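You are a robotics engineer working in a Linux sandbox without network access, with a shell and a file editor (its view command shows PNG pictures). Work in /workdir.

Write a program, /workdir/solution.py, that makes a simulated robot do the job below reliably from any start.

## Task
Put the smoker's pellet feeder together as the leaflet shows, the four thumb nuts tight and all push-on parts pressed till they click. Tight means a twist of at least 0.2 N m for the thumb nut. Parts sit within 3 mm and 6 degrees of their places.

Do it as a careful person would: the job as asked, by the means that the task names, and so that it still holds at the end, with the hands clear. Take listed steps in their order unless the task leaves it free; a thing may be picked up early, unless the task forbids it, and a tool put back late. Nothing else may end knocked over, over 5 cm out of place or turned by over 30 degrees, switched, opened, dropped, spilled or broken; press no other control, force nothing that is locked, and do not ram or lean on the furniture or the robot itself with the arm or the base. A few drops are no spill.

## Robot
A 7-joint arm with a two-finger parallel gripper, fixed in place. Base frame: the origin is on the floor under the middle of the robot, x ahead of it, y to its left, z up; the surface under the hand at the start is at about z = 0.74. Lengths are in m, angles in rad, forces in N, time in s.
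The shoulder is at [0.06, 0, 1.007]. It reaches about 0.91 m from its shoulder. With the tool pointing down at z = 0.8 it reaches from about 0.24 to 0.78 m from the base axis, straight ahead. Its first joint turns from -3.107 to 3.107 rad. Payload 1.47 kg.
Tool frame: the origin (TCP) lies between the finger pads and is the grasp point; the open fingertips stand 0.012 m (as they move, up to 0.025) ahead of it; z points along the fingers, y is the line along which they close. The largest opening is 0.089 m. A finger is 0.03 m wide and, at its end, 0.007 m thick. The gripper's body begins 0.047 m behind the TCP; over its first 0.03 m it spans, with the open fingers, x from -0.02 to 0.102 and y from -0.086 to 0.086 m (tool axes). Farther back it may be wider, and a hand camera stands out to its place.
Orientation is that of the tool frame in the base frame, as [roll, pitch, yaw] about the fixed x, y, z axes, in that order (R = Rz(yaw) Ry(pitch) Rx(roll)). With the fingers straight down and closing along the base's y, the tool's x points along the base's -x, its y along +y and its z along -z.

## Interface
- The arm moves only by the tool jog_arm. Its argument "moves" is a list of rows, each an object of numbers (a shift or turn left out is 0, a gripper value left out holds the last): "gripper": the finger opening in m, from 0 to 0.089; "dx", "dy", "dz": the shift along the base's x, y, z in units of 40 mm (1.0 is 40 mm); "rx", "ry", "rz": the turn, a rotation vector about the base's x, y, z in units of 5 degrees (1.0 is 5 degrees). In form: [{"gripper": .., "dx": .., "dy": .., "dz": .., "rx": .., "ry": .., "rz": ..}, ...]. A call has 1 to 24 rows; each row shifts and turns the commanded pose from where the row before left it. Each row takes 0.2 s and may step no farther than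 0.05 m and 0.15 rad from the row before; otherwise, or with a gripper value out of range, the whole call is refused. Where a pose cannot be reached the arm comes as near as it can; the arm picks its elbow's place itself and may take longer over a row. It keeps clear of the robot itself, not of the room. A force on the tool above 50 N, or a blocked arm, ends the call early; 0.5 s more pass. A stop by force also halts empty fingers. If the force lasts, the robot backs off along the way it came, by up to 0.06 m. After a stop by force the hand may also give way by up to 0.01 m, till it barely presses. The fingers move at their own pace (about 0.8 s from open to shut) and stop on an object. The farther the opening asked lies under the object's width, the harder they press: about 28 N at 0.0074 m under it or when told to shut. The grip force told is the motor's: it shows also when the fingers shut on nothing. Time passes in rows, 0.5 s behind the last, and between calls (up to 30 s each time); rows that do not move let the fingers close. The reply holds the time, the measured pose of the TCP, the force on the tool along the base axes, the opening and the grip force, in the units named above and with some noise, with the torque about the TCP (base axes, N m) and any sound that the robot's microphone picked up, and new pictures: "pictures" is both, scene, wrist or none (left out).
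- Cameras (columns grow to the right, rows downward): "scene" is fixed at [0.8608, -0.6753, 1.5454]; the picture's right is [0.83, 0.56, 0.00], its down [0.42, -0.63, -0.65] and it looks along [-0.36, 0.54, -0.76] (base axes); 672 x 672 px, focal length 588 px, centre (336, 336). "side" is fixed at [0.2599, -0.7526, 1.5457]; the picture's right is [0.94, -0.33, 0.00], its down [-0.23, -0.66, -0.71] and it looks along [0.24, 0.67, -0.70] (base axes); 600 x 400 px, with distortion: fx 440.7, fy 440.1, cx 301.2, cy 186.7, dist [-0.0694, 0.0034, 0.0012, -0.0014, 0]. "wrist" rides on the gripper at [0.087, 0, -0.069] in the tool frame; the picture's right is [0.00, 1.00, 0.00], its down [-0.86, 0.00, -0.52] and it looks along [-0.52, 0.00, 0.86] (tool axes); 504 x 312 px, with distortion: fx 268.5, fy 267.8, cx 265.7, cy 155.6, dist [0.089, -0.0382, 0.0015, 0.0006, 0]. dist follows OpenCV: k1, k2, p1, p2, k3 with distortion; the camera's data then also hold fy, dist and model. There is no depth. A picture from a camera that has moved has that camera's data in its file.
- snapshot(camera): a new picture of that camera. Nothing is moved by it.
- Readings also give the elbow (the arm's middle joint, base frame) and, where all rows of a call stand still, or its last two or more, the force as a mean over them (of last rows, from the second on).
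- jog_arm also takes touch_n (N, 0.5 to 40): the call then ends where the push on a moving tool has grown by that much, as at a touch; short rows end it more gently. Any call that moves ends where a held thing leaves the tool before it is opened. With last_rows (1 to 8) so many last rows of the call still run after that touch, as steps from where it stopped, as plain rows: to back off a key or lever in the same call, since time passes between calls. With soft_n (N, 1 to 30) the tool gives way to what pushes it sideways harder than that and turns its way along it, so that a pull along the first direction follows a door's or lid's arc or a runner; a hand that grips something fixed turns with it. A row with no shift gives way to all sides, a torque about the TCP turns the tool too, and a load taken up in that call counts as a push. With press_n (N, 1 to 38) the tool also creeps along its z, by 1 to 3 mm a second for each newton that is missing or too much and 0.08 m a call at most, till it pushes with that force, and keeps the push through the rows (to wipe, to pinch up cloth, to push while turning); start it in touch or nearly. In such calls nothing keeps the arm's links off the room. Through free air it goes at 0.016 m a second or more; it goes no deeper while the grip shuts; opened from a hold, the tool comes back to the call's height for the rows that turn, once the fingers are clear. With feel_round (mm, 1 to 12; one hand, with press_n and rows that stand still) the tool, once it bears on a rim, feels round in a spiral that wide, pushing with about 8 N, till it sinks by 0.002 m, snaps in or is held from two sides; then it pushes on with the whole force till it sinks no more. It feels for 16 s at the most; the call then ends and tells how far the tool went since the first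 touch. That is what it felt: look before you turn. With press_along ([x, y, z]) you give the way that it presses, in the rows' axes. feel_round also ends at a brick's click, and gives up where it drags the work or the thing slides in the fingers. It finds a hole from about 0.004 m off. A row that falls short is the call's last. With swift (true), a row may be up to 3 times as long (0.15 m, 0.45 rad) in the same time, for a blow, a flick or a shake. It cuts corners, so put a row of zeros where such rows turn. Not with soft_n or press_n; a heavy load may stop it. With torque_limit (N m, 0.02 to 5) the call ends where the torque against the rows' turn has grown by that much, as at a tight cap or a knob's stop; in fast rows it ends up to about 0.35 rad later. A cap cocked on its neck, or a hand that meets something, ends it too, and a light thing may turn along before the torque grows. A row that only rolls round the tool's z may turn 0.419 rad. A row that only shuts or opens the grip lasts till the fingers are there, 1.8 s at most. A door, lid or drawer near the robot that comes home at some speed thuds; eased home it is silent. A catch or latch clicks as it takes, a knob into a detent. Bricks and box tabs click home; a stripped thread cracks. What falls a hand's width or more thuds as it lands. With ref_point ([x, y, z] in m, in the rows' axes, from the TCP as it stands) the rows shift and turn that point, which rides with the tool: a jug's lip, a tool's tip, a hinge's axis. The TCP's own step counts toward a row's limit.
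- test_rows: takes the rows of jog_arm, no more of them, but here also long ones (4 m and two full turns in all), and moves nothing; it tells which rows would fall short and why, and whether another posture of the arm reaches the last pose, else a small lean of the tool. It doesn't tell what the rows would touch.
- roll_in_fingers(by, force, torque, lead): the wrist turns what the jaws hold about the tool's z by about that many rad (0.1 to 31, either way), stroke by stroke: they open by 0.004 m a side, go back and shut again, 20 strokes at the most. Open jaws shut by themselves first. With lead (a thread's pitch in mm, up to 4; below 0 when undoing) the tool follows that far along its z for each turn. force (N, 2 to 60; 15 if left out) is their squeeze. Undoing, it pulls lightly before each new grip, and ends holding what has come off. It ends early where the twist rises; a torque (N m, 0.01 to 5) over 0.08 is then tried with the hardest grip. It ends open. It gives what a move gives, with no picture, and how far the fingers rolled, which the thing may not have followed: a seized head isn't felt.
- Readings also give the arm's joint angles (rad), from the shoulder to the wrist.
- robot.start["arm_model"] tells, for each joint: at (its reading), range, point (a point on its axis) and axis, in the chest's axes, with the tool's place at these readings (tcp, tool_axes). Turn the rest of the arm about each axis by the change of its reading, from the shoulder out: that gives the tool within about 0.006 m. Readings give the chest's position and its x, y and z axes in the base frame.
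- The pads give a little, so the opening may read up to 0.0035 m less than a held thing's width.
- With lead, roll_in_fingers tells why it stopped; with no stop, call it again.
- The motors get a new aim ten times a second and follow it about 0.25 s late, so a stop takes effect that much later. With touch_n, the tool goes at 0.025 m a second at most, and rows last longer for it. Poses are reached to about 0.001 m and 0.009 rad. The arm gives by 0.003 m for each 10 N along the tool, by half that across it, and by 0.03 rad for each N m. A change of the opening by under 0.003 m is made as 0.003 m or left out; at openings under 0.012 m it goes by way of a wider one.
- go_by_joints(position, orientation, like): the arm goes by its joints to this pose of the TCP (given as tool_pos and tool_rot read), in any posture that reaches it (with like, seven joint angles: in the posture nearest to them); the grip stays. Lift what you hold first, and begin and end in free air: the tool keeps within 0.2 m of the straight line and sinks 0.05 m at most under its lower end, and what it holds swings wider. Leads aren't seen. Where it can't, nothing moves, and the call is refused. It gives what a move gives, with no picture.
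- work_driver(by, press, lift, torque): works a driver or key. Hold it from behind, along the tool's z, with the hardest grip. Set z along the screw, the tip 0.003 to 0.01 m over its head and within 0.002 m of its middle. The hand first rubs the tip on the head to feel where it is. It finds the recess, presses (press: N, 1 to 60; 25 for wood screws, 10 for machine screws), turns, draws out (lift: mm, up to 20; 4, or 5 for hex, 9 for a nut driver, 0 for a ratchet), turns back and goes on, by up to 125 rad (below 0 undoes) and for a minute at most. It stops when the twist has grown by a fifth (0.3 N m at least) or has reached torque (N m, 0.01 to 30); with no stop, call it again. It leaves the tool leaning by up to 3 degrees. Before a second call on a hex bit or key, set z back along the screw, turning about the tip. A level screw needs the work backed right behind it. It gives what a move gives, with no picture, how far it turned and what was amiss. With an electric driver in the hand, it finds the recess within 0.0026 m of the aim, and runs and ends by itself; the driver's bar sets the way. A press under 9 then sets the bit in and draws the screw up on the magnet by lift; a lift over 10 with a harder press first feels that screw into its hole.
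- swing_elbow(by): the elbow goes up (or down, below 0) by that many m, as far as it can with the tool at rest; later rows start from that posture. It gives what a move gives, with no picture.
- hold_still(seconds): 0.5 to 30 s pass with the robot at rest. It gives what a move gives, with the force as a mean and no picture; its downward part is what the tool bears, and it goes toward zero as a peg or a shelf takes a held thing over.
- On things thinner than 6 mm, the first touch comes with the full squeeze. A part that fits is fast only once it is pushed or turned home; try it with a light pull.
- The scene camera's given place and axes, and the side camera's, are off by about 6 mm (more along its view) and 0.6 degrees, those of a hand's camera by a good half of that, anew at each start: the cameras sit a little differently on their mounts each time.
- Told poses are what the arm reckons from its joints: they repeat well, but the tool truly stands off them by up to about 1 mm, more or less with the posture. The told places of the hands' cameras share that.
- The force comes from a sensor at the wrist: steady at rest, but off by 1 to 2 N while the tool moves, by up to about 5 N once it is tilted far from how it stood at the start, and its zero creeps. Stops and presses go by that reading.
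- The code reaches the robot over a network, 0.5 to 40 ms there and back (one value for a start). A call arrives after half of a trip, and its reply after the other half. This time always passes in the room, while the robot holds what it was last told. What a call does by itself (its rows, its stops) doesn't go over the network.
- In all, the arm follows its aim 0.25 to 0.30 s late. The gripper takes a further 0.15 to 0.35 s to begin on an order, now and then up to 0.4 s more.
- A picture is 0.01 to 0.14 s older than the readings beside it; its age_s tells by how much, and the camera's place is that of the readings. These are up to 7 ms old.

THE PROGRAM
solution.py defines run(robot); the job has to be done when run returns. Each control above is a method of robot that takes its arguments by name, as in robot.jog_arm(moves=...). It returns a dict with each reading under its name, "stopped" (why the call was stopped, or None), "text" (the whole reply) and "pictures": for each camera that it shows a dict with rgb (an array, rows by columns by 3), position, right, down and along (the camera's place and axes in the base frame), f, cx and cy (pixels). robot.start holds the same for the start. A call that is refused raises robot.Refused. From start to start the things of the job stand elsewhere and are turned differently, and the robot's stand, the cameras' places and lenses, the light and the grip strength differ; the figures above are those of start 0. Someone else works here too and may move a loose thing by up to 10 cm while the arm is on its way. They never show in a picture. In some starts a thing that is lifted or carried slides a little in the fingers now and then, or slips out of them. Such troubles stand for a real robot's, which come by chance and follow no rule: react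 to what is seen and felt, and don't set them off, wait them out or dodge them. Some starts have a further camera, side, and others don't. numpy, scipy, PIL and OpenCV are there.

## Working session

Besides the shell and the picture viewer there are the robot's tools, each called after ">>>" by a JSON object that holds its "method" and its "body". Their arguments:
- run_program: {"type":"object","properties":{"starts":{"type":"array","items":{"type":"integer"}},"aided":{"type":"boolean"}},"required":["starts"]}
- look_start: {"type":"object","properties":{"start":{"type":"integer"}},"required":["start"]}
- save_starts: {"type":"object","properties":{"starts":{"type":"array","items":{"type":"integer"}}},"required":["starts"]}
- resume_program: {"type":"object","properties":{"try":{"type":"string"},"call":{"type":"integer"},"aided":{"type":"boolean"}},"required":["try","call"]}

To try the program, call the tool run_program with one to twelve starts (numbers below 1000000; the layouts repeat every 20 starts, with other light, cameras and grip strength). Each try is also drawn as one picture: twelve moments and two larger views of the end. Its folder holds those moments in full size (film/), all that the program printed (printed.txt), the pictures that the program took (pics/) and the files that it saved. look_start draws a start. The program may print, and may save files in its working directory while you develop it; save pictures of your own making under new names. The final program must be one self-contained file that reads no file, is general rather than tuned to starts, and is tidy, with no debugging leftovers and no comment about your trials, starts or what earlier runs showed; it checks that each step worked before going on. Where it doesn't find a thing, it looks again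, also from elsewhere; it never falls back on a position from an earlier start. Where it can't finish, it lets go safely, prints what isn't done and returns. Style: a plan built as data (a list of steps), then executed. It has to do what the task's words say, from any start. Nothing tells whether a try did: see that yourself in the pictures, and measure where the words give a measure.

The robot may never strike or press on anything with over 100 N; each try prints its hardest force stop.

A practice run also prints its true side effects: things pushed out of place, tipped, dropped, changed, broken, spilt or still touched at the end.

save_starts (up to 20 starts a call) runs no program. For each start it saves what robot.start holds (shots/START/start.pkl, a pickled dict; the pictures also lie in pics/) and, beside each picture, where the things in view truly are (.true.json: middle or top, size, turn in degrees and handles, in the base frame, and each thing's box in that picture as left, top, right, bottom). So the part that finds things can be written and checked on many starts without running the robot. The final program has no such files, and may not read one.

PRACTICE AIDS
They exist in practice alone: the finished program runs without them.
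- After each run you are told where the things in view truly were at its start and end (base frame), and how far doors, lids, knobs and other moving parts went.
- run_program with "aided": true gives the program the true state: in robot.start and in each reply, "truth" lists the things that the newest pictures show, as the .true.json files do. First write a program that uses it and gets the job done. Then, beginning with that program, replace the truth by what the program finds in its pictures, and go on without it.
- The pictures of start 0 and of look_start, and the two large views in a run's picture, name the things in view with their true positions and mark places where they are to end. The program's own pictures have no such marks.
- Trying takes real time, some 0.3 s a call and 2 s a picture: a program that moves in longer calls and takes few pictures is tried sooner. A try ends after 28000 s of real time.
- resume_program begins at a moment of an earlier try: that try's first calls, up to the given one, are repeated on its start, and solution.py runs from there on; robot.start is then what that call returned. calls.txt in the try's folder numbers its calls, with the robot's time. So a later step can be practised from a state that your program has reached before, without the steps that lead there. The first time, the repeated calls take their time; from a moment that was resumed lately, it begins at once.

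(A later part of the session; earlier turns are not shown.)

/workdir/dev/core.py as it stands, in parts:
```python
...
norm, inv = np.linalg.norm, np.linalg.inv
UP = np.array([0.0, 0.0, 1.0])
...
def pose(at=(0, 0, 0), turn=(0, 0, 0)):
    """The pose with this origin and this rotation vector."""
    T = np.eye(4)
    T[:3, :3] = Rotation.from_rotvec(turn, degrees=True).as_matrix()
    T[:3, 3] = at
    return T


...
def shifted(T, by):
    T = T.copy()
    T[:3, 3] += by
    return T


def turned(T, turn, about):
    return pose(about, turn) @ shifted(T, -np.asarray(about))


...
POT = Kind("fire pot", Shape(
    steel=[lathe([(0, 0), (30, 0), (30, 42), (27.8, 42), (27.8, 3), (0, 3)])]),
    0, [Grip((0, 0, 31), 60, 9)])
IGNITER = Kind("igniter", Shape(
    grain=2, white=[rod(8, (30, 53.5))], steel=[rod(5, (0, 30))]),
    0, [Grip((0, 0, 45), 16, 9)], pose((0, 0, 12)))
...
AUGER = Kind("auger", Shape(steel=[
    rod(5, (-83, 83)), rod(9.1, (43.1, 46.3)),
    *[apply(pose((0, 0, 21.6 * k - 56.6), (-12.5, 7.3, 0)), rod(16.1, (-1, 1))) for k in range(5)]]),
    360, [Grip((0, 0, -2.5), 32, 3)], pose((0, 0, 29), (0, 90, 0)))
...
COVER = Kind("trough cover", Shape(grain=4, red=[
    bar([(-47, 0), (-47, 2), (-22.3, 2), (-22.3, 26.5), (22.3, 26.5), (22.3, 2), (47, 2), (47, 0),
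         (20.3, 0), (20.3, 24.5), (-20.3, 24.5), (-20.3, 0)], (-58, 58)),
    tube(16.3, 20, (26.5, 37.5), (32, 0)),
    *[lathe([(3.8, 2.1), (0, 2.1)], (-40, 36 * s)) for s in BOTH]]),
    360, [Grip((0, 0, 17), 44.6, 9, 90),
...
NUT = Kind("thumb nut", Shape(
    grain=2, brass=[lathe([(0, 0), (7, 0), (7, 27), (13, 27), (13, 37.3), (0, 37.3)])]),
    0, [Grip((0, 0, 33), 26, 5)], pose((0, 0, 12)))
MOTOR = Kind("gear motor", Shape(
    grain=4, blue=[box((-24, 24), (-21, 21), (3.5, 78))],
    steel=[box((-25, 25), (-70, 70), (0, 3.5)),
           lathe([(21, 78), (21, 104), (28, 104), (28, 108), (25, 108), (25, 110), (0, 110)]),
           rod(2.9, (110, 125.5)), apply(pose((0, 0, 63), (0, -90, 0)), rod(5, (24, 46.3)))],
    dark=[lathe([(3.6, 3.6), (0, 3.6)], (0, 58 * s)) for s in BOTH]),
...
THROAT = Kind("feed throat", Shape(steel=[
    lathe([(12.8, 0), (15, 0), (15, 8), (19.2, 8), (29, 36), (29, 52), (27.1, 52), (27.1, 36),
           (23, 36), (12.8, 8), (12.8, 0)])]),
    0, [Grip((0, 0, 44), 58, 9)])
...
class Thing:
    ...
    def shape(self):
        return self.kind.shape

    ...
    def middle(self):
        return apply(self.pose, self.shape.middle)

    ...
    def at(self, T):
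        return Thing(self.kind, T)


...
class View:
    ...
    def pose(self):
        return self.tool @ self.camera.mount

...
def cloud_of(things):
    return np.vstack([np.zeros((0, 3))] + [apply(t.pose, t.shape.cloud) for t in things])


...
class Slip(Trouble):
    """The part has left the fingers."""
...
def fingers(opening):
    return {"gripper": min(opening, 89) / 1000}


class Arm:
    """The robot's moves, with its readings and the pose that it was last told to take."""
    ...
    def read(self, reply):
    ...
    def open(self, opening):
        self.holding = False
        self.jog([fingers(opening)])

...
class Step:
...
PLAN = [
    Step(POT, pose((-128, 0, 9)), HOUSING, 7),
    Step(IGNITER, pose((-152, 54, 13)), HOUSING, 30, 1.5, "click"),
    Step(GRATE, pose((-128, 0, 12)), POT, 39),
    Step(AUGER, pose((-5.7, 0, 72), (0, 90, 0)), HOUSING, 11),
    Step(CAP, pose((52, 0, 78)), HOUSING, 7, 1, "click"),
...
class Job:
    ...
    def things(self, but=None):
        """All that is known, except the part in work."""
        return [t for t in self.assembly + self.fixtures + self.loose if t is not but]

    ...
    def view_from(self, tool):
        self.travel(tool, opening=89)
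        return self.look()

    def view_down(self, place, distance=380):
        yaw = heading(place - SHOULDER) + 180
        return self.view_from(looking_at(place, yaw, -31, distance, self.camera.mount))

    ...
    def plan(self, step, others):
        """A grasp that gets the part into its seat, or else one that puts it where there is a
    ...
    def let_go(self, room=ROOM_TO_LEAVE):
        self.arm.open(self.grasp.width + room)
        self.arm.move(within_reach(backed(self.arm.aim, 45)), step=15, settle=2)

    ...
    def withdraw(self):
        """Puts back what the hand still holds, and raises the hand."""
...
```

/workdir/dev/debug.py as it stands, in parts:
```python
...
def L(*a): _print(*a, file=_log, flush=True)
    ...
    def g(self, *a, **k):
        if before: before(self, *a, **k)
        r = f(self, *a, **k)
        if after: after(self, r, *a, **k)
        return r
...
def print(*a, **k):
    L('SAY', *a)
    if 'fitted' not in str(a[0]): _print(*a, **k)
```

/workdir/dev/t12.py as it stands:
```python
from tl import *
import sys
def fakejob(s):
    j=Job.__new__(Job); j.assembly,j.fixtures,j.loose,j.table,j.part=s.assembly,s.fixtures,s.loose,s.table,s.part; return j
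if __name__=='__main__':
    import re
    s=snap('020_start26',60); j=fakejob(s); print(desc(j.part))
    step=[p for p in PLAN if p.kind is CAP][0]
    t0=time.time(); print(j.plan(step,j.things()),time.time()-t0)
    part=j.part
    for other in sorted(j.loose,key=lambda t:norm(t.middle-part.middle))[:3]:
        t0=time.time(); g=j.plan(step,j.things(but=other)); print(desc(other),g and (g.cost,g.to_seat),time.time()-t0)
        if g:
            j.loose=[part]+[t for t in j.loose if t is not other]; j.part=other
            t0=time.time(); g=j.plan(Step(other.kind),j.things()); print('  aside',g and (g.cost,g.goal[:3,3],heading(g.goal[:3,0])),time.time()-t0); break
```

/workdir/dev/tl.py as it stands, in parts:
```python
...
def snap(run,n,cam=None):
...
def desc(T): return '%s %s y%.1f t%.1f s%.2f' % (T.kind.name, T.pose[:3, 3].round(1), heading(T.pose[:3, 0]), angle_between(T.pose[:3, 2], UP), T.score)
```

```bash
cd /workdir/dev; cat > t13.py <<'E'
from t12 import *
RUNS=['016_start%d'%i for i in range(4)]+['019_start%d'%i for i in range(4,12)]+['020_start%d'%i for i in range(12,20)]
def first(run):
    for n in range(10,40):
        try: s=snap(run,n)
        except Exception: continue
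        if s.part and s.part.kind is POT: return s
if __name__=='__main__':
  rng=np.random.default_rng(int(sys.argv[1])); T0=time.time(); stats={}
  while time.time()-T0<480:
    run=RUNS[rng.integers(20)]; s=first(run)
    if s is None: continue
    j=fakejob(s); j.loose=[s.part]+j.loose; k=rng.integers(len(PLAN))
    try:
      for st in PLAN[:k]:
        t=next(t for t in j.loose if t.kind is st.kind); j.loose.remove(t); j.assembly.append(Thing(st.kind,j.assembly[0].pose@st.seat))
      step=PLAN[k]; part=next(t for t in j.loose if t.kind is step.kind)
    except StopIteration: continue
    if step.kind in (NUT,IGNITER,AUGER): continue
    j.loose.remove(part); cloud=cloud_of(j.things())
    for rep in range(6):
      for _ in range(50):
        a=rng.uniform(0,2*np.pi); d=rng.uniform(40,100)
        p=part.at(turned(shifted(part.pose,d*np.array([np.cos(a),np.sin(a),0])),rng.uniform(-40,40)*UP,part.pose[:3,3]+d*np.array([np.cos(a),np.sin(a),0])))
        c=cloud_of([p]); near=cloud[norm(cloud[:,:2]-p.middle[:2],axis=1)<p.shape.radius+20]
        if len(near)==0 or norm(near[::2,None]-c[None,::3],axis=2).min()>5: break
      j.part=p; t0=time.time(); g=j.plan(step,j.things()); res='ok' if g and g.to_seat else 'regrasp' if g else 'blocked'
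      if not g:
        res='STUCK'
        for other in sorted(j.loose,key=lambda t:norm(t.middle-p.middle))[:3]:
          if j.plan(step,j.things(but=other)):
            keep=j.loose; j.loose=[p]+[t for t in keep if t is not other]; j.part=other
            res='room' if j.plan(Step(other.kind),j.things()) else 'NOROOM'; j.loose=keep; break
      stats[res]=stats.get(res,0)+1
      if res!='ok': print(res,run,desc(p),'r%.0f'%norm(p.middle[:2]),'%.1fs'%(time.time()-t0),flush=True)
  print(stats)
E
(./r t13.py 1 > /tmp/mc1.txt &  ./r t13.py 2 > /tmp/mc2.txt; wait); tail -qn1 /tmp/mc1.txt /tmp/mc2.txt; cat /tmp/mc1.txt /tmp/mc2.txt | grep -v '^room' | sort | awk '{print}' | cut -c1-110 | head -70
```

```text
{'ok': 993, 'STUCK': 36, 'room': 5, 'regrasp': 4}
{'ok': 1016, 'regrasp': 16, 'room': 12, 'STUCK': 36}
STUCK 016_start1 bearing cap [ 790.5 -141.7  740.9] y109.5 t0.0 s0.00 r803 2.4s
STUCK 016_start1 fan cowl [ 886.7 -301.   740.9] y39.0 t0.0 s0.00 r936 6.3s
STUCK 016_start1 feed throat [813.2 441.5 740.9] y-35.5 t0.0 s0.00 r926 3.2s
STUCK 016_start1 feed throat [843.9 403.5 740.9] y-7.2 t0.0 s0.00 r936 4.0s
STUCK 016_start1 feed throat [869.7 346.9 740.9] y-0.4 t0.0 s0.00 r937 3.8s
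STUCK 016_start1 feed throat [878.  415.2 740.9] y36.4 t0.0 s0.00 r971 3.5s
STUCK 016_start1 feed throat [881.3 333.3 740.9] y30.1 t0.0 s0.00 r942 3.6s
STUCK 016_start2 fan cowl [ 886.1 -287.6  740.7] y61.4 t0.0 s0.00 r932 6.1s
STUCK 016_start2 fan cowl [ 898.  -358.8  740.7] y49.9 t0.0 s0.00 r967 6.2s
STUCK 016_start2 fan cowl [ 905.4 -385.5  740.7] y4.9 t0.0 s0.00 r984 5.9s
STUCK 016_start2 fan cowl [ 907.5 -242.1  740.7] y22.0 t0.0 s0.00 r939 5.8s
STUCK 016_start2 fan cowl [ 915.6 -320.5  740.7] y30.1 t0.0 s0.00 r970 5.2s
STUCK 016_start2 fan cowl [ 936.3 -313.3  740.7] y57.8 t0.0 s0.00 r988 6.2s
STUCK 016_start2 fan cowl [ 938.7 -310.7  740.7] y50.9 t0.0 s0.00 r989 6.2s
STUCK 016_start3 fan cowl [ 864.1 -324.9  739.2] y2.2 t0.0 s0.00 r923 6.1s
STUCK 016_start3 fan cowl [ 880.  -233.6  739.2] y-13.7 t0.0 s0.00 r910 7.1s
STUCK 016_start3 fan cowl [ 884.  -226.6  739.2] y29.2 t0.0 s0.00 r913 7.5s
STUCK 016_start3 fan cowl [ 889.2 -267.7  739.2] y40.8 t0.0 s0.00 r929 4.4s
STUCK 016_start3 fan cowl [ 891.9 -232.1  739.2] y-8.3 t0.0 s0.00 r921 6.3s
STUCK 016_start3 fan cowl [ 893.9 -308.   739.2] y38.8 t0.0 s0.00 r946 7.7s
STUCK 016_start3 fan cowl [ 908.2 -317.6  739.2] y-17.0 t0.0 s0.00 r962 6.8s
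STUCK 016_start3 fan cowl [ 933.1 -302.8  739.2] y31.9 t0.0 s0.00 r981 4.2s
STUCK 016_start3 feed throat [865.  411.8 739.2] y11.4 t0.0 s0.00 r958 2.2s
STUCK 019_start11 fan cowl [ 850.8 -372.2  740.5] y52.0 t0.0 s0.00 r929 6.9s
STUCK 019_start11 fan cowl [ 898.7 -264.8  740.5] y101.9 t0.0 s0.00 r937 6.8s
STUCK 019_start11 fan cowl [ 922.7 -214.6  740.5] y47.5 t0.0 s0.00 r947 7.4s
STUCK 019_start11 fan cowl [ 937.7 -314.9  740.5] y33.3 t0.0 s0.00 r989 6.0s
STUCK 019_start11 fan cowl [ 951.  -289.8  740.5] y89.9 t0.0 s0.00 r994 7.3s
STUCK 019_start11 feed throat [793.4 474.4 740.5] y12.3 t0.0 s0.00 r925 3.3s
STUCK 019_start11 feed throat [794.3 469.  740.5] y26.3 t0.0 s0.00 r923 3.6s
STUCK 019_start5 bearing cap [789.7 -46.4 740.1] y146.1 t0.0 s0.00 r791 1.7s
STUCK 019_start6 bearing cap [ 646.9 -107.6  739.6] y139.5 t0.0 s0.00 r656 5.1s
STUCK 019_start6 bearing cap [ 646.9 -187.6  739.6] y110.1 t0.0 s0.00 r673 3.1s
STUCK 019_start6 bearing cap [ 735.8 -195.8  739.6] y140.4 t0.0 s0.00 r761 3.9s
STUCK 019_start6 bearing cap [ 746.3 -128.5  739.6] y124.5 t0.0 s0.00 r757 3.7s
STUCK 019_start6 bearing cap [ 771.2 -167.8  739.6] y93.5 t0.0 s0.00 r789 2.7s
STUCK 019_start6 bearing cap [ 781.1 -170.7  739.6] y150.6 t0.0 s0.00 r799 2.3s
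STUCK 019_start6 bearing cap [627.  -70.5 739.6] y123.5 t0.0 s0.00 r631 5.7s
STUCK 019_start6 fan cowl [ 825.1 -395.3  739.6] y-24.3 t0.0 s0.00 r915 6.8s
STUCK 019_start7 bearing cap [ 792.3 -152.9  740.8] y72.0 t0.0 s0.00 r807 1.9s
STUCK 020_start12 fan cowl [ 806.2 -433.4  740.1] y56.1 t0.0 s0.00 r915 7.0s
STUCK 020_start12 fan cowl [ 819.  -411.3  740.1] y28.7 t0.0 s0.00 r916 5.4s
STUCK 020_start12 fan cowl [ 834.  -405.1  740.1] y43.8 t0.0 s0.00 r927 6.7s
STUCK 020_start12 fan cowl [ 848.  -419.5  740.1] y43.2 t0.0 s0.00 r946 7.1s
STUCK 020_start12 fan cowl [ 850.  -410.3  740.1] y23.2 t0.0 s0.00 r944 7.5s
STUCK 020_start14 fan cowl [ 909.8 -374.3  740.4] y-17.2 t0.0 s0.00 r984 6.2s
STUCK 020_start15 coupling clip [ 478.2 -100.   739.5] y107.7 t0.0 s0.00 r488 9.8s
STUCK 020_start15 fan cowl [ 818.3 -422.2  739.5] y-8.5 t0.0 s0.00 r921 5.9s
STUCK 020_start15 fan cowl [ 841.9 -380.7  739.5] y-23.5 t0.0 s0.00 r924 6.7s
STUCK 020_start15 fan cowl [ 846.4 -390.1  739.5] y-3.5 t0.0 s0.00 r932 6.3s
STUCK 020_start15 feed throat [806.4 447.9 739.5] y-3.8 t0.0 s0.00 r923 3.5s
STUCK 020_start15 feed throat [811.9 470.5 739.5] y21.7 t0.0 s0.00 r939 3.7s
STUCK 020_start16 fan cowl [ 882.5 -313.6  739.7] y-37.3 t0.0 s0.00 r936 5.2s
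STUCK 020_start16 fan cowl [ 885.9 -338.6  739.7] y17.3 t0.0 s0.00 r948 5.1s
STUCK 020_start16 fan cowl [ 895.6 -319.9  739.7] y-11.0 t0.0 s0.00 r951 4.8s
STUCK 020_start16 fan cowl [ 901.2 -384.4  739.7] y30.5 t0.0 s0.00 r980 3.5s
STUCK 020_start16 fan cowl [ 907.8 -273.4  739.7] y24.2 t0.0 s0.00 r948 4.2s
STUCK 020_start16 fan cowl [ 922.9 -328.   739.7] y-28.7 t0.0 s0.00 r979 3.6s
STUCK 020_start16 fan cowl [ 927.2 -327.5  739.7] y-24.2 t0.0 s0.00 r983 6.0s
STUCK 020_start16 fan cowl [ 931.4 -346.   739.7] y-6.1 t0.0 s0.00 r993 4.1s
STUCK 020_start17 fan cowl [ 811.9 -461.3  740.7] y32.7 t0.0 s0.00 r934 6.6s
STUCK 020_start17 feed throat [808.4 466.1 740.7] y-29.1 t0.0 s0.00 r934 3.5s
STUCK 020_start17 feed throat [838.8 458.7 740.7] y-10.9 t0.0 s0.00 r957 2.3s
STUCK 020_start17 feed throat [846.8 448.4 740.7] y14.8 t0.0 s0.00 r959 3.6s
STUCK 020_start17 feed throat [864.1 372.5 740.7] y1.9 t0.0 s0.00 r941 2.8s
STUCK 020_start17 feed throat [865.  393.1 740.7] y-2.3 t0.0 s0.00 r951 3.2s
STUCK 020_start18 feed throat [827.9 468.4 739.7] y25.8 t0.0 s0.00 r951 3.8s
STUCK 020_start18 feed throat [858.8 434.  739.7] y15.1 t0.0 s0.00 r963 3.4s
STUCK 020_start19 fan cowl [ 826.9 -429.3  739.6] y13.3 t0.0 s0.00 r932 6.9s
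STUCK 020_start19 fan cowl [ 835.1 -407.7  739.6] y56.7 t0.0 s0.00 r929 7.0s
```

```bash
cd /workdir; grep -n "slipped" runs/*/log.txt | head; for f in $(grep -l slipped runs/*/log.txt); do n=$(grep -n "TROUBLE it slipped" $f | head -1 | cut -d: -f1); r=$(basename $(dirname $f)); echo $r; W=230 dev/lg $r $((n-9)) $((n+10)); done
```

```text
runs/019_start10/log.txt:611:TROUBLE it slipped out of the fingers
runs/019_start10/log.txt:638:TROUBLE it slipped out of the fingers
runs/019_start11/log.txt:731:TROUBLE it slipped out of the fingers
runs/019_start11/log.txt:761:TROUBLE it slipped out of the fingers
runs/019_start4/log.txt:72:TROUBLE it slipped out of the fingers
runs/019_start4/log.txt:492:TROUBLE it slipped out of the fingers
runs/019_start4/log.txt:518:TROUBLE it slipped out of the fingers
runs/019_start4/log.txt:544:TROUBLE it slipped out of the fingers
runs/019_start5/log.txt:756:TROUBLE it slipped out of the fingers
runs/019_start5/log.txt:1255:TROUBLE it slipped out of the fingers
019_start10
 feel [-0. -0. -35.] 5
 #417 647.9 [533. 58.3 868.9] y180.1 l0.2 F [-0.3,0.1,-0.1] Mz 0.01 w39.7 g0 
 #418 648.9 [533.1 58.3 869.2] y180.1 l0.2 F [-0.2,0.0,-0.2] Mz 0.0 w39.7 g0 
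 shut
 #419 650.2 [533.1 58.3 869.3] y180.1 l0.2 F [-0.4,0.0,0.1] Mz 0.01 w26.0 g28 
 look 66 call 420 truth [531. 59. 832.] 67.0
 took thumb nut [534.1 58.6 815.9] y-95.1 t0.0 s0.79 hold [1.1 -0.11 53.44]
 #421 651.7 [533.3 58.7 899.1] y180.1 l0.2 F [-0.1,0.0,0.1] Mz 0.01 w0.0 g23 S4: the held thing left the tool; the commanded pose is now the measur 
TROUBLE it slipped out of the fingers
 search
 #423 654.1 [496.6 -8.5 957.6] y178.6 l31.1 F [0.0,0.3,0.0] Mz 0.0 w88.3 g0 
 look 67 call 424 truth [525. 57. 832.] 66.0
 #425 656.1 [497.6 120.4 958.1] y195.2 l31.1 F [-0.2,-0.5,0.1] Mz 0.04 w88.3 g0 
 look 68 call 426 truth [525. 57. 832.] 66.0
 SEARCH -> thumb nut [525.7 56.6 813.8] y-104.0 t1.9 s0.80
 #427 664.7 [524.5 55.9 966.3] y179.9 l0.2 F [-0.5,0.1,-0.1] Mz 0.01 w39.7 g0 
 look 69 call 428 truth [525. 57. 832.] 66.0
019_start11
 feel [0.02 0.01 -35. ] 5
 #515 782.0 [529.9 59. 866.8] y180.2 l0.1 F [-0.9,-0.5,0.3] Mz 0.0 w39.6 g0 
 #516 782.9 [529.9 59. 867.1] y180.3 l0.2 F [-0.7,-0.3,0.2] Mz 0.0 w39.6 g0 
 shut
 #517 784.3 [529.9 59.6 867.3] y180.3 l0.2 F [-0.8,1.4,0.3] Mz 0.0 w26.0 g28 
 look 71 call 518 truth [529. 60. 831.] -111.0
 took thumb nut [529.3 60.8 813.5] y-6.5 t2.5 s0.84 hold [-0.79 -1.09 53.82]
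 #519 785.8 [530.5 59.3 897.3] y179.9 l0.4 F [-0.5,-1.0,0.0] Mz -0.02 w0.0 g22 S4: the held thing left the tool; the commanded pose is now the measur 
TROUBLE it slipped out of the fingers
 search
 #521 788.2 [494.2 -9.8 969.4] y179.0 l30.9 F [-0.5,0.2,-0.5] Mz -0.01 w88.4 g0 
 look 72 call 522 truth [518. 56. 831.] -108.0
 #523 790.3 [495.5 120. 969.4] y195.3 l30.8 F [-0.8,-0.1,-0.4] Mz -0.01 w88.4 g0 
 look 73 call 524 truth [518. 56. 831.] -108.0
 SEARCH -> thumb nut [517.7 55.9 810.5] y-103.1 t0.0 s0.82
 #525 796.2 [517.1 55.3 963.5] y179.9 l0.4 F [-0.4,-0.3,-0.5] Mz -0.02 w40.4 g0 
 look 74 call 526 truth [518. 56. 831.] -108.0
019_start4
 feel [-0. -0. -35.] 5
 #38 119.0 [497.6 262. 783. ] y225.0 l0.1 F [0.1,-0.1,0.1] Mz -0.01 w74.0 g0 
 #39 119.9 [497.7 262. 783.4] y225.0 l0.1 F [0.0,0.0,0.0] Mz -0.01 w74.0 g0 
 shut
 #40 121.6 [497.6 262. 783.4] y224.7 l0.1 F [0.0,0.0,0.1] Mz 0.0 w59.6 g28 
 look 18 call 41 truth [497. 262. 761.] -130.0
 took fire pot [497.7 262. 740.4] y-0.1 t0.0 s0.66 hold [-0.04 0.02 43. ]
 #42 123.3 [497.6 262.1 813.6] y224.7 l0.2 F [0.1,0.1,0.0] Mz -0.02 w49.2 g0 S4: the held thing left the tool; the commanded pose is now the measur 
TROUBLE it slipped out of the fingers
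 search
 #44 125.7 [463.7 176.5 972.7] y203.8 l30.8 F [-1.0,-0.8,0.3] Mz 0.01 w88.8 g0 
 look 19 call 45 truth [494. 263. 761.] -124.0
 #46 127.7 [468.5 310. 972.7] y217.3 l31.0 F [-1.3,-0.8,0.4] Mz -0.02 w88.8 g0 
 look 20 call 47 truth [494. 263. 761.] -124.0
 SEARCH -> fire pot [494.2 263.2 739.9] y7.9 t0.0 s0.76
 #48 133.9 [494.3 262.5 892.4] y224.9 l0.1 F [0.0,-0.1,0.0] Mz -0.01 w74.0 g0 
 look 21 call 49 truth [494. 263. 761.] -124.0
019_start5
 #535 818.6 [527.3 59.6 865.1] y180.2 l0.4 F [0.4,0.2,0.3] Mz -0.01 w40.0 g0 
 shut
 #536 819.9 [527.3 59.4 865. ] y180.2 l0.4 F [0.3,-0.5,0.2] Mz -0.01 w25.6 g27 
 look 75 call 537 truth [527. 59. 831.] -55.0
 took thumb nut [528.1 60. 812.4] y-4.3 t1.4 s0.84 hold [1.04 -0.4 52.56]
 #538 821.4 [521.3 56.7 880. ] y180.1 l1.4 F [2.2,-2.9,-27.2] Mz 0.01 w25.6 g28 
 #539 822.3 [521.3 56.7 880. ] y180.1 l1.4 F [2.6,-2.7,-27.5] Mz -0.01 w25.6 g29 
 #540 823.3 [528.6 60.4 949. ] y183.5 l0.2 F [0.3,0.4,0.0] Mz -0.01 w0.0 g22 S3: the held thing left the tool; the commanded pose is now the measur 
TROUBLE it slipped out of the fingers
 search
 #542 825.6 [495.2 -6.2 968.3] y178.7 l31.0 F [0.6,0.3,-0.1] Mz -0.02 w88.8 g0 
 look 76 call 543 truth [486. 53. 831.] -56.0
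 #544 827.6 [494.9 124.5 968.5] y195.6 l31.1 F [0.5,0.4,0.0] Mz -0.03 w88.8 g0 
 look 77 call 545 truth [486. 53. 831.] -56.0
 #546 836.8 [570.4 -456.7 1018.5] y138.0 l31.2 F [0.6,0.4,0.1] Mz -0.05 w88.8 g0 
 look 78 call 547 truth [486. 53. 831.] -56.0
019_start7
 look 61 call 310 truth [529. 59. 834.] 138.0
 took thumb nut [530. 60.2 816.9] y-7.3 t2.9 s0.83 hold [-0.47 -1.61 52.87]
 #311 506.2 [527.2 55. 884.8] y195.5 l0.7 F [2.1,-4.0,-28.3] Mz 0.01 w25.6 g27 
 #312 507.2 [527.3 55. 884.9] y195.5 l0.7 F [2.4,-3.6,-28.6] Mz 0.01 w25.6 g28 
 #313 508.1 [520.3 54.3 887.8] y195.7 l2.0 F [-12.8,-2.7,-5.3] Mz -0.01 w25.6 g28 S2: the force on the tool passed its limit at 50 N (the readings are f {'stops so far': '1,the hardest at 50 N'}
TROUBLE the arm was stopped on its way
 PUT DOWN [530.03 60.24 816.93] 2.8965269258108255
 #314 509.3 [527.7 53.9 917.7] y195.4 l0.7 F [-0.2,-0.5,0.2] Mz -0.02 w0.0 g22 S4: the held thing left the tool; the commanded pose is now the measur {'stops so far': '1,the hardest at 50 N'}
TROUBLE it slipped out of the fingers
 search
 #316 511.7 [489. -16.6 972.1] y178.2 l31.1 F [-0.3,-0.5,0.0] Mz 0.01 w88.8 g0 {'stops so far': '1,the hardest at 50 N'}
 look 62 call 317 truth [502. 51. 834.] 140.0
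 #318 513.7 [491. 112.5 972.2] y194.9 l31.1 F [-0.3,-0.3,0.1] Mz -0.01 w88.8 g0 {'stops so far': '1,the hardest at 50 N'}
 look 63 call 319 truth [502. 51. 834.] 140.0
 #320 524.8 [564.9 -457.2 1021.4] y138.4 l31.0 F [-0.2,-0.2,0.1] Mz 0.02 w88.8 g0 {'stops so far': '1,the hardest at 50 N'}
 look 64 call 321 truth [502. 51. 834.] 140.0
019_start8
 #311 501.6 [527.8 61.3 869.5] y179.0 l0.3 F [0.1,0.2,-0.4] Mz -0.01 w39.7 g0 
 shut
 #312 502.9 [527.7 58.9 869.8] y178.8 l0.4 F [-0.3,-2.8,0.2] Mz -0.04 w25.7 g28 
 look 63 call 313 truth [530. 59. 835.] 59.0
 took thumb nut [529.1 62.7 817.5] y8.7 t3.1 s0.83 hold [1.21 -4.2 52.31]
 #314 504.5 [521.9 57.7 880.8] y178.9 l1.4 F [3.1,-3.1,-29.2] Mz 0.02 w25.7 g28 
 #315 505.5 [522. 57.7 880.9] y178.9 l1.4 F [3.2,-2.8,-29.2] Mz 0.01 w25.7 g28 
 #316 506.6 [530.8 61.1 953. ] y184.3 l0.8 F [0.4,0.4,-0.5] Mz -0.02 w0.0 g22 S3: the held thing left the tool; the commanded pose is now the measur 
TROUBLE it slipped out of the fingers
 search
 #318 509.0 [491.3 -4.1 969.5] y179.3 l30.8 F [0.1,0.2,-0.7] Mz -0.04 w88.3 g0 
 look 64 call 319 truth [490. 52. 835.] 56.0
 #320 511.1 [492.5 124. 969.1] y195.6 l30.9 F [0.2,0.6,-0.6] Mz -0.07 w88.3 g0 
 look 65 call 321 truth [490. 52. 835.] 56.0
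 #322 519.1 [565.7 -453.3 1018.7] y138.1 l31.1 F [0.4,0.2,-0.6] Mz -0.06 w88.3 g0 
 look 66 call 323 truth [490. 52. 835.] 56.0
020_start16
 #242 490.2 [563.5 -433.8 804.2] y165.1 l0.2 F [-0.3,-0.1,0.7] Mz 0.0 w39.7 g0 
 shut
 #243 491.6 [563.5 -433.8 804.2] y165.1 l0.2 F [-0.5,-0.1,0.8] Mz 0.0 w25.9 g28 
 look 61 call 244 truth [563. -434. 771.] -79.0
 took thumb nut [563. -433.5 752. ] y-1.7 t0.0 s0.80 hold [-0.51 0.05 52.21]
 feel [0. 0. 30.] 13
 #245 493.8 [563.3 -434.3 834.5] y165.1 l0.2 F [-0.6,-0.5,-0.5] Mz -0.01 w25.9 g28 
 #246 497.2 [596.2 -60.7 932.4] y189.7 l0.1 F [0.0,0.0,0.5] Mz 0.0 w0.0 g23 S14: the held thing left the tool; the commanded pose is now the measu {'heard': 'thud'}
TROUBLE it slipped out of the fingers
 search
 #248 500.0 [564.3 -117.1 964. ] y166.5 l31.1 F [0.0,-1.5,1.1] Mz 0.09 w88.8 g0 
 look 62 call 249 truth [588. -121. 768.] -49.0
 #250 502.0 [562.1 14.4 964.6] y181.1 l31.1 F [-0.5,-1.7,1.0] Mz 0.1 w88.8 g0 
 look 63 call 251 truth [588. -121. 768.] -49.0
 SEARCH -> thumb nut [588.4 -121. 748.9] y11.9 t0.0 s0.84
 #252 511.9 [588.8 -121.1 901.5] y135.0 l0.1 F [0.1,-0.5,0.7] Mz 0.01 w40.3 g0 
 look 64 call 253 truth [588. -121. 768.] -49.0
```

```bash
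cd /workdir/dev; cat > drop.py <<'E'


# ================================================================ development: drops on purpose, to practise picking up again
_rng = np.random.default_rng(); _drop = dict(todo=False, armed=False)
_pick = set(_rng.choice(16, 6, replace=False)); L('DROPS', sorted(_pick))
Job.screw = lambda s, step: s.let_go()
_do = Job.do
def _do2(s, step):
    k = next((i for i, p in enumerate(PLAN) if p is step), None)
    _drop['todo'] = k in _pick
    if _drop['todo']:
        L('BEFORE'); _drop['over'] = s.view_down(s.assembly[0].pose[:3, 3] + 50 * UP, 330).tool
    try:
        _do(s, step)
    except Trouble as t:
        L('TROUBLE GAVE UP', t); _drop['lost'] = _drop.get('lost', 0) + 1
        s.arm.robot.snapshot(camera='scene'); _n[1] += 1
        if step.kind in (POT, COVER, MOTOR, THROAT) or _drop['lost'] > 2: raise
        s.withdraw(); s.part = None
Job.do = _do2
_insert = Job.insert
def _insert2(s, step):
    _drop['armed'], _drop['todo'] = _drop['todo'], False
    try: _insert(s, step)
    except Slip:
        if _drop.pop('fell', 0):
            part = s.part; s.arm.holding = False; L('AFTER'); s.view_from(_drop['over'])
        raise
Job.insert = _insert2
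_jog = Arm.jog
def _jog2(s, rows, **o):
    if _drop['armed'] and not o and len(rows) > 4:
        _drop['armed'] = False; _drop['fell'] = 1
        k = int(_rng.uniform(0.15, 0.85) * (len(rows) - 3)); w = s.opening
        rows = rows[:k] + [{**r, **fingers(w + 7)} for r in rows[k:k + 4]]
        L('DROP at row', k); s.holding = False; _jog(s, rows); s.aim = s.pose; L('TROUBLE dropped on purpose')
        raise Slip("it slipped out of the fingers")
    return _jog(s, rows, **o)
Arm.jog = _jog2
E
cat >> build.sh <<'E'
E
sed -i 's|^true$|[ "$1" = drop ] \&\& cat /workdir/dev/core.py /workdir/dev/debug.py /workdir/dev/drop.py > /workdir/solution.py\ntrue|' build.sh; cat build.sh; ./build.sh drop; python3 -c "import ast;ast.parse(open('/workdir/solution.py').read())"
```

```text
#!/bin/bash
# build.sh: dev/core.py only; build.sh dev: solution.py with the log; build.sh final: plain solution.py
cd /workdir/src; python3 - <<'P'
import glob
open('/workdir/dev/core.py','w').write('\n\n\n'.join(open(f).read().strip('\n') for f in sorted(glob.glob('[a-y]_*.py')))+'\n')
P
[ "$1" = dev ] && cat /workdir/dev/core.py /workdir/dev/debug.py > /workdir/solution.py
[ "$1" = final ] && cp /workdir/dev/core.py /workdir/solution.py
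[ "$1" = drop ] && cat /workdir/dev/core.py /workdir/dev/debug.py /workdir/dev/drop.py > /workdir/solution.py
true
```

>>> {"method": "run_program", "body": {"starts": [26,27,16,0,1,2,3,5,8,9,13,14], "aided": true}}

```text
start 26: the program ran to its end; ended at 681 s after 367 calls; force stops 1, the hardest at 58 N; side effects: fd motor is still touched; picture: runs/021_start26/film.png
truly, at the start (base frame, m): fire pot middle [0.438, 0.215, 0.761], turned -72.0 degrees; burn grate middle [0.525, 0.377, 0.769], turned -78.0 degrees; auger middle [0.713, -0.001, 0.769], turned -95.0 degrees; trough cover middle [0.701, 0.248, 0.759], turned -92.0 degrees; feed throat middle [0.615, 0.395, 0.766], turned -117.0 degrees; finger guard middle [0.535, 0.227, 0.757], turned -124.0 degrees; gear motor middle [0.675, -0.242, 0.803], turned -92.0 degrees; igniter middle [0.611, -0.395, 0.779], turned -76.0 degrees; bearing cap middle [0.698, -0.14, 0.749], turned -66.0 degrees; coupling clip middle [0.429, -0.131, 0.75], turned -94.0 degrees; cooling fan middle [0.497, -0.275, 0.75], turned -107.0 degrees; fan cowl middle [0.745, -0.352, 0.756], turned -116.0 degrees; thumb nut middle [0.482, -0.396, 0.771], turned -76.0 degrees; thumb nut middle [0.497, -0.454, 0.771], turned -76.0 degrees; thumb nut middle [0.541, -0.381, 0.771], turned -76.0 degrees; thumb nut middle [0.555, -0.44, 0.771], turned -76.0 degrees
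truly, at the end (base frame, m): fire pot middle [0.571, 0.128, 0.77], turned 5.0 degrees; burn grate middle [0.572, 0.128, 0.781], turned -135.0 degrees; auger middle [0.57, 0.005, 0.812], turned -90.0 degrees; trough cover middle [0.57, 0.018, 0.827], turned -90.0 degrees; feed throat middle [0.615, 0.395, 0.766], turned -117.0 degrees; finger guard middle [0.535, 0.227, 0.757], turned -124.0 degrees; gear motor middle [0.659, -0.378, 0.853], turned -87.0 degrees; igniter middle [0.624, 0.152, 0.78], turned -36.0 degrees; bearing cap middle [0.57, -0.052, 0.827], turned -89.0 degrees; coupling clip middle [0.429, -0.131, 0.75], turned -94.0 degrees; cooling fan middle [0.497, -0.275, 0.75], turned -107.0 degrees; fan cowl middle [0.819, -0.323, 0.756], turned -107.0 degrees; thumb nut middle [0.534, 0.058, 0.836], turned -29.0 degrees; thumb nut middle [0.606, 0.058, 0.836], turned -38.0 degrees; thumb nut middle [0.696, -0.36, 0.771], turned -21.0 degrees; thumb nut middle [0.743, -0.418, 0.763], turned -94.0 degrees
trouble at call 52 it slipped out of the fingers
trouble at call 297 it slipped out of the fingers
trouble at call 317 the arm was stopped on its way
trouble at call 324 the arm was stopped on its way
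trouble at call 329 the arm was stopped on its way
trouble at call 333 the arm was stopped on its way
trouble at call 338 the arm was stopped on its way
trouble at call 343 the arm was stopped on its way
trouble at call 347 the arm was stopped on its way
trouble at call 351 the arm was stopped on its way
trouble at call 355 the arm was stopped on its way
gear motor: the arm was stopped on its way
not done: gear motor, thumb nut, thumb nut, coupling clip, cooling fan, fan cowl, feed throat, finger guard
trouble at call 360 the arm was stopped on its way
while withdrawing: the arm was stopped on its way
trouble at call 364 the arm was stopped on its way
while withdrawing: the arm was stopped on its way
trouble at call 368 the arm was stopped on its way
while withdrawing: the arm was stopped on its way

start 27: the program ran to its end; ended at 962 s after 359 calls; force stops 0; side effects: none; picture: runs/021_start27/film.png
truly, at the start (base frame, m): fire pot middle [0.564, 0.226, 0.761], turned -120.0 degrees; burn grate middle [0.439, 0.295, 0.769], turned -121.0 degrees; auger middle [0.715, 0.067, 0.769], turned -110.0 degrees; trough cover middle [0.698, 0.254, 0.759], turned -80.0 degrees; feed throat middle [0.599, 0.448, 0.766], turned -105.0 degrees; finger guard middle [0.582, 0.36, 0.757], turned -72.0 degrees; gear motor middle [0.706, -0.241, 0.803], turned -81.0 degrees; igniter middle [0.53, -0.439, 0.779], turned -120.0 degrees; bearing cap middle [0.742, -0.153, 0.749], turned -110.0 degrees; coupling clip middle [0.506, -0.218, 0.75], turned -113.0 degrees; cooling fan middle [0.438, -0.22, 0.75], turned -110.0 degrees; fan cowl middle [0.707, -0.384, 0.756], turned -78.0 degrees; thumb nut middle [0.437, -0.351, 0.771], turned -120.0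 degrees; thumb nut middle [0.407, -0.403, 0.771], turned -120.0 degrees; thumb nut middle [0.489, -0.381, 0.771], turned -120.0 degrees; thumb nut middle [0.459, -0.433, 0.771], turned -120.0 degrees
truly, at the end (base frame, m): fire pot middle [0.571, 0.128, 0.77], turned -107.0 degrees; burn grate middle [0.571, 0.128, 0.781], turned -136.0 degrees; auger middle [0.679, 0.038, 0.756], turned -114.0 degrees; trough cover middle [0.65, 0.067, 0.769], turned -114.0 degrees; feed throat middle [0.599, 0.448, 0.766], turned -105.0 degrees; finger guard middle [0.582, 0.36, 0.757], turned -72.0 degrees; gear motor middle [0.706, -0.241, 0.803], turned -81.0 degrees; igniter middle [0.624, 0.152, 0.78], turned -59.0 degrees; bearing cap middle [0.57, -0.052, 0.827], turned -90.0 degrees; coupling clip middle [0.506, -0.218, 0.75], turned -113.0 degrees; cooling fan middle [0.438, -0.22, 0.75], turned -110.0 degrees; fan cowl middle [0.707, -0.384, 0.756], turned -78.0 degrees; thumb nut middle [0.437, -0.351, 0.771], turned -120.0 degrees; thumb nut middle [0.407, -0.403, 0.771], turned -120.0 degrees; thumb nut middle [0.489, -0.381, 0.771], turned -120.0 degrees; thumb nut middle [0.459, -0.433, 0.771], turned -120.0 degrees
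trouble at call 122 it slipped out of the fingers
trouble at call 129 the hand can't get at it
trouble at call 134 the hand can't get at it
trouble at call 155 the hand can't get at it
trouble at call 160 the hand can't get at it
trouble at call 166 the hand can't get at it
trouble at call 187 the hand can't get at it
trouble at call 192 the hand can't get at it
trouble at call 197 the hand can't get at it
trouble at call 218 the hand can't get at it
trouble at call 258 it slipped out of the fingers
trouble at call 265 the hand can't get at it
trouble at call 270 the hand can't get at it
trouble at call 293 the hand can't get at it
trouble at call 298 the hand can't get at it
trouble at call 303 the hand can't get at it
trouble at call 325 the hand can't get at it
trouble at call 330 the hand can't get at it
trouble at call 335 the hand can't get at it
trouble at call 358 the hand can't get at it
trough cover: the hand can't get at it
not done: trough cover, thumb nut, thumb nut, gear motor, thumb nut, thumb nut, coupling clip, cooling fan, fan cowl, feed throat, finger guard

start 16: the program ran to its end; ended at 2379 s after 1199 calls; force stops 0; side effects: none; picture: runs/021_start16/film.png
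truly, at the start (base frame, m): fire pot middle [0.573, 0.229, 0.761], turned -78.0 degrees; burn grate middle [0.451, 0.33, 0.769], turned -59.0 degrees; auger middle [0.741, 0.019, 0.769], turned -91.0 degrees; trough cover middle [0.707, 0.269, 0.759], turned -100.0 degrees; feed throat middle [0.609, 0.445, 0.766], turned -91.0 degrees; finger guard middle [0.568, 0.351, 0.757], turned -116.0 degrees; gear motor middle [0.694, -0.234, 0.803], turned -93.0 degrees; igniter middle [0.621, -0.391, 0.779], turned -79.0 degrees; bearing cap middle [0.715, -0.122, 0.749], turned -68.0 degrees; coupling clip middle [0.398, -0.227, 0.75], turned -103.0 degrees; cooling fan middle [0.53, -0.241, 0.75], turned -63.0 degrees; fan cowl middle [0.842, -0.305, 0.756], turned -58.0 degrees; thumb nut middle [0.492, -0.387, 0.771], turned -79.0 degrees; thumb nut middle [0.504, -0.445, 0.771], turned -79.0 degrees; thumb nut middle [0.551, -0.375, 0.771], turned -79.0 degrees; thumb nut middle [0.563, -0.434, 0.771], turned -79.0 degrees
truly, at the end (base frame, m): fire pot middle [0.571, 0.128, 0.77], turned -58.0 degrees; burn grate middle [0.572, 0.128, 0.781], turned -90.0 degrees; auger middle [0.57, 0.006, 0.812], turned -90.0 degrees; trough cover middle [0.571, 0.018, 0.827], turned -89.0 degrees; feed throat middle [0.571, -0.014, 0.861], turned -128.0 degrees; finger guard middle [0.572, -0.014, 0.888], turned -150.0 degrees; gear motor middle [0.571, -0.119, 0.812], turned -90.0 degrees; igniter middle [0.624, 0.152, 0.78], turned -19.0 degrees; bearing cap middle [0.57, -0.052, 0.827], turned -89.0 degrees; coupling clip middle [0.571, -0.081, 0.814], turned -90.0 degrees; cooling fan middle [0.571, -0.128, 0.872], turned -30.0 degrees; fan cowl middle [0.32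, -0.21, 0.768], turned 76.0 degrees; thumb nut middle [0.512, -0.128, 0.778], turned 150.0 degrees; thumb nut middle [0.606, 0.058, 0.836], turned -35.0 degrees; thumb nut middle [0.534, 0.058, 0.836], turned -42.0 degrees; thumb nut middle [0.628, -0.128, 0.778], turned -54.0 degrees
trouble at call 123 it slipped out of the fingers
trouble at call 169 it doesn't go into its seat
trouble at call 221 it doesn't go into its seat
trouble at call 288 it doesn't go into its seat
trouble at call 353 it doesn't go into its seat
trouble at call 409 it doesn't go into its seat
trouble at call 452 the fingers didn't close on it rightly
trouble at call 502 it doesn't go into its seat
trouble at call 558 it doesn't go into its seat
trouble at call 611 it isn't seen to sit in its seat
trouble at call 650 it slipped out of the fingers
trouble at call 652 it slipped out of the fingers
trouble at call 733 it slipped out of the fingers
trouble at call 774 it slipped out of the fingers
trouble at call 796 the fingers didn't close on it rightly
trouble at call 823 it isn't where it was
trouble at call 977 it slipped out of the fingers
trouble at call 1132 it can't be turned the right way up
trouble at call 1169 it slipped out of the fingers

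start 0: the program ran to its end; ended at 1643 s after 875 calls; force stops 0; side effects: none; picture: runs/021_start0/film.png
truly, at the start (base frame, m): fire pot middle [0.485, 0.23, 0.761], turned -118.0 degrees; burn grate middle [0.488, 0.314, 0.769], turned -87.0 degrees; auger middle [0.707, 0.037, 0.769], turned -105.0 degrees; trough cover middle [0.716, 0.232, 0.759], turned -97.0 degrees; feed throat middle [0.568, 0.418, 0.766], turned -64.0 degrees; finger guard middle [0.589, 0.28, 0.757], turned -79.0 degrees; gear motor middle [0.7, -0.241, 0.803], turned -94.0 degrees; igniter middle [0.559, -0.394, 0.779], turned -94.0 degrees; bearing cap middle [0.717, -0.141, 0.749], turned -103.0 degrees; coupling clip middle [0.374, -0.221, 0.75], turned -127.0 degrees; cooling fan middle [0.541, -0.253, 0.75], turned -89.0 degrees; fan cowl middle [0.75, -0.387, 0.756], turned -104.0 degrees; thumb nut middle [0.436, -0.355, 0.771], turned -94.0 degrees; thumb nut middle [0.432, -0.415, 0.771], turned -94.0 degrees; thumb nut middle [0.496, -0.359, 0.771], turned -94.0 degrees; thumb nut middle [0.492, -0.419, 0.771], turned -94.0 degrees
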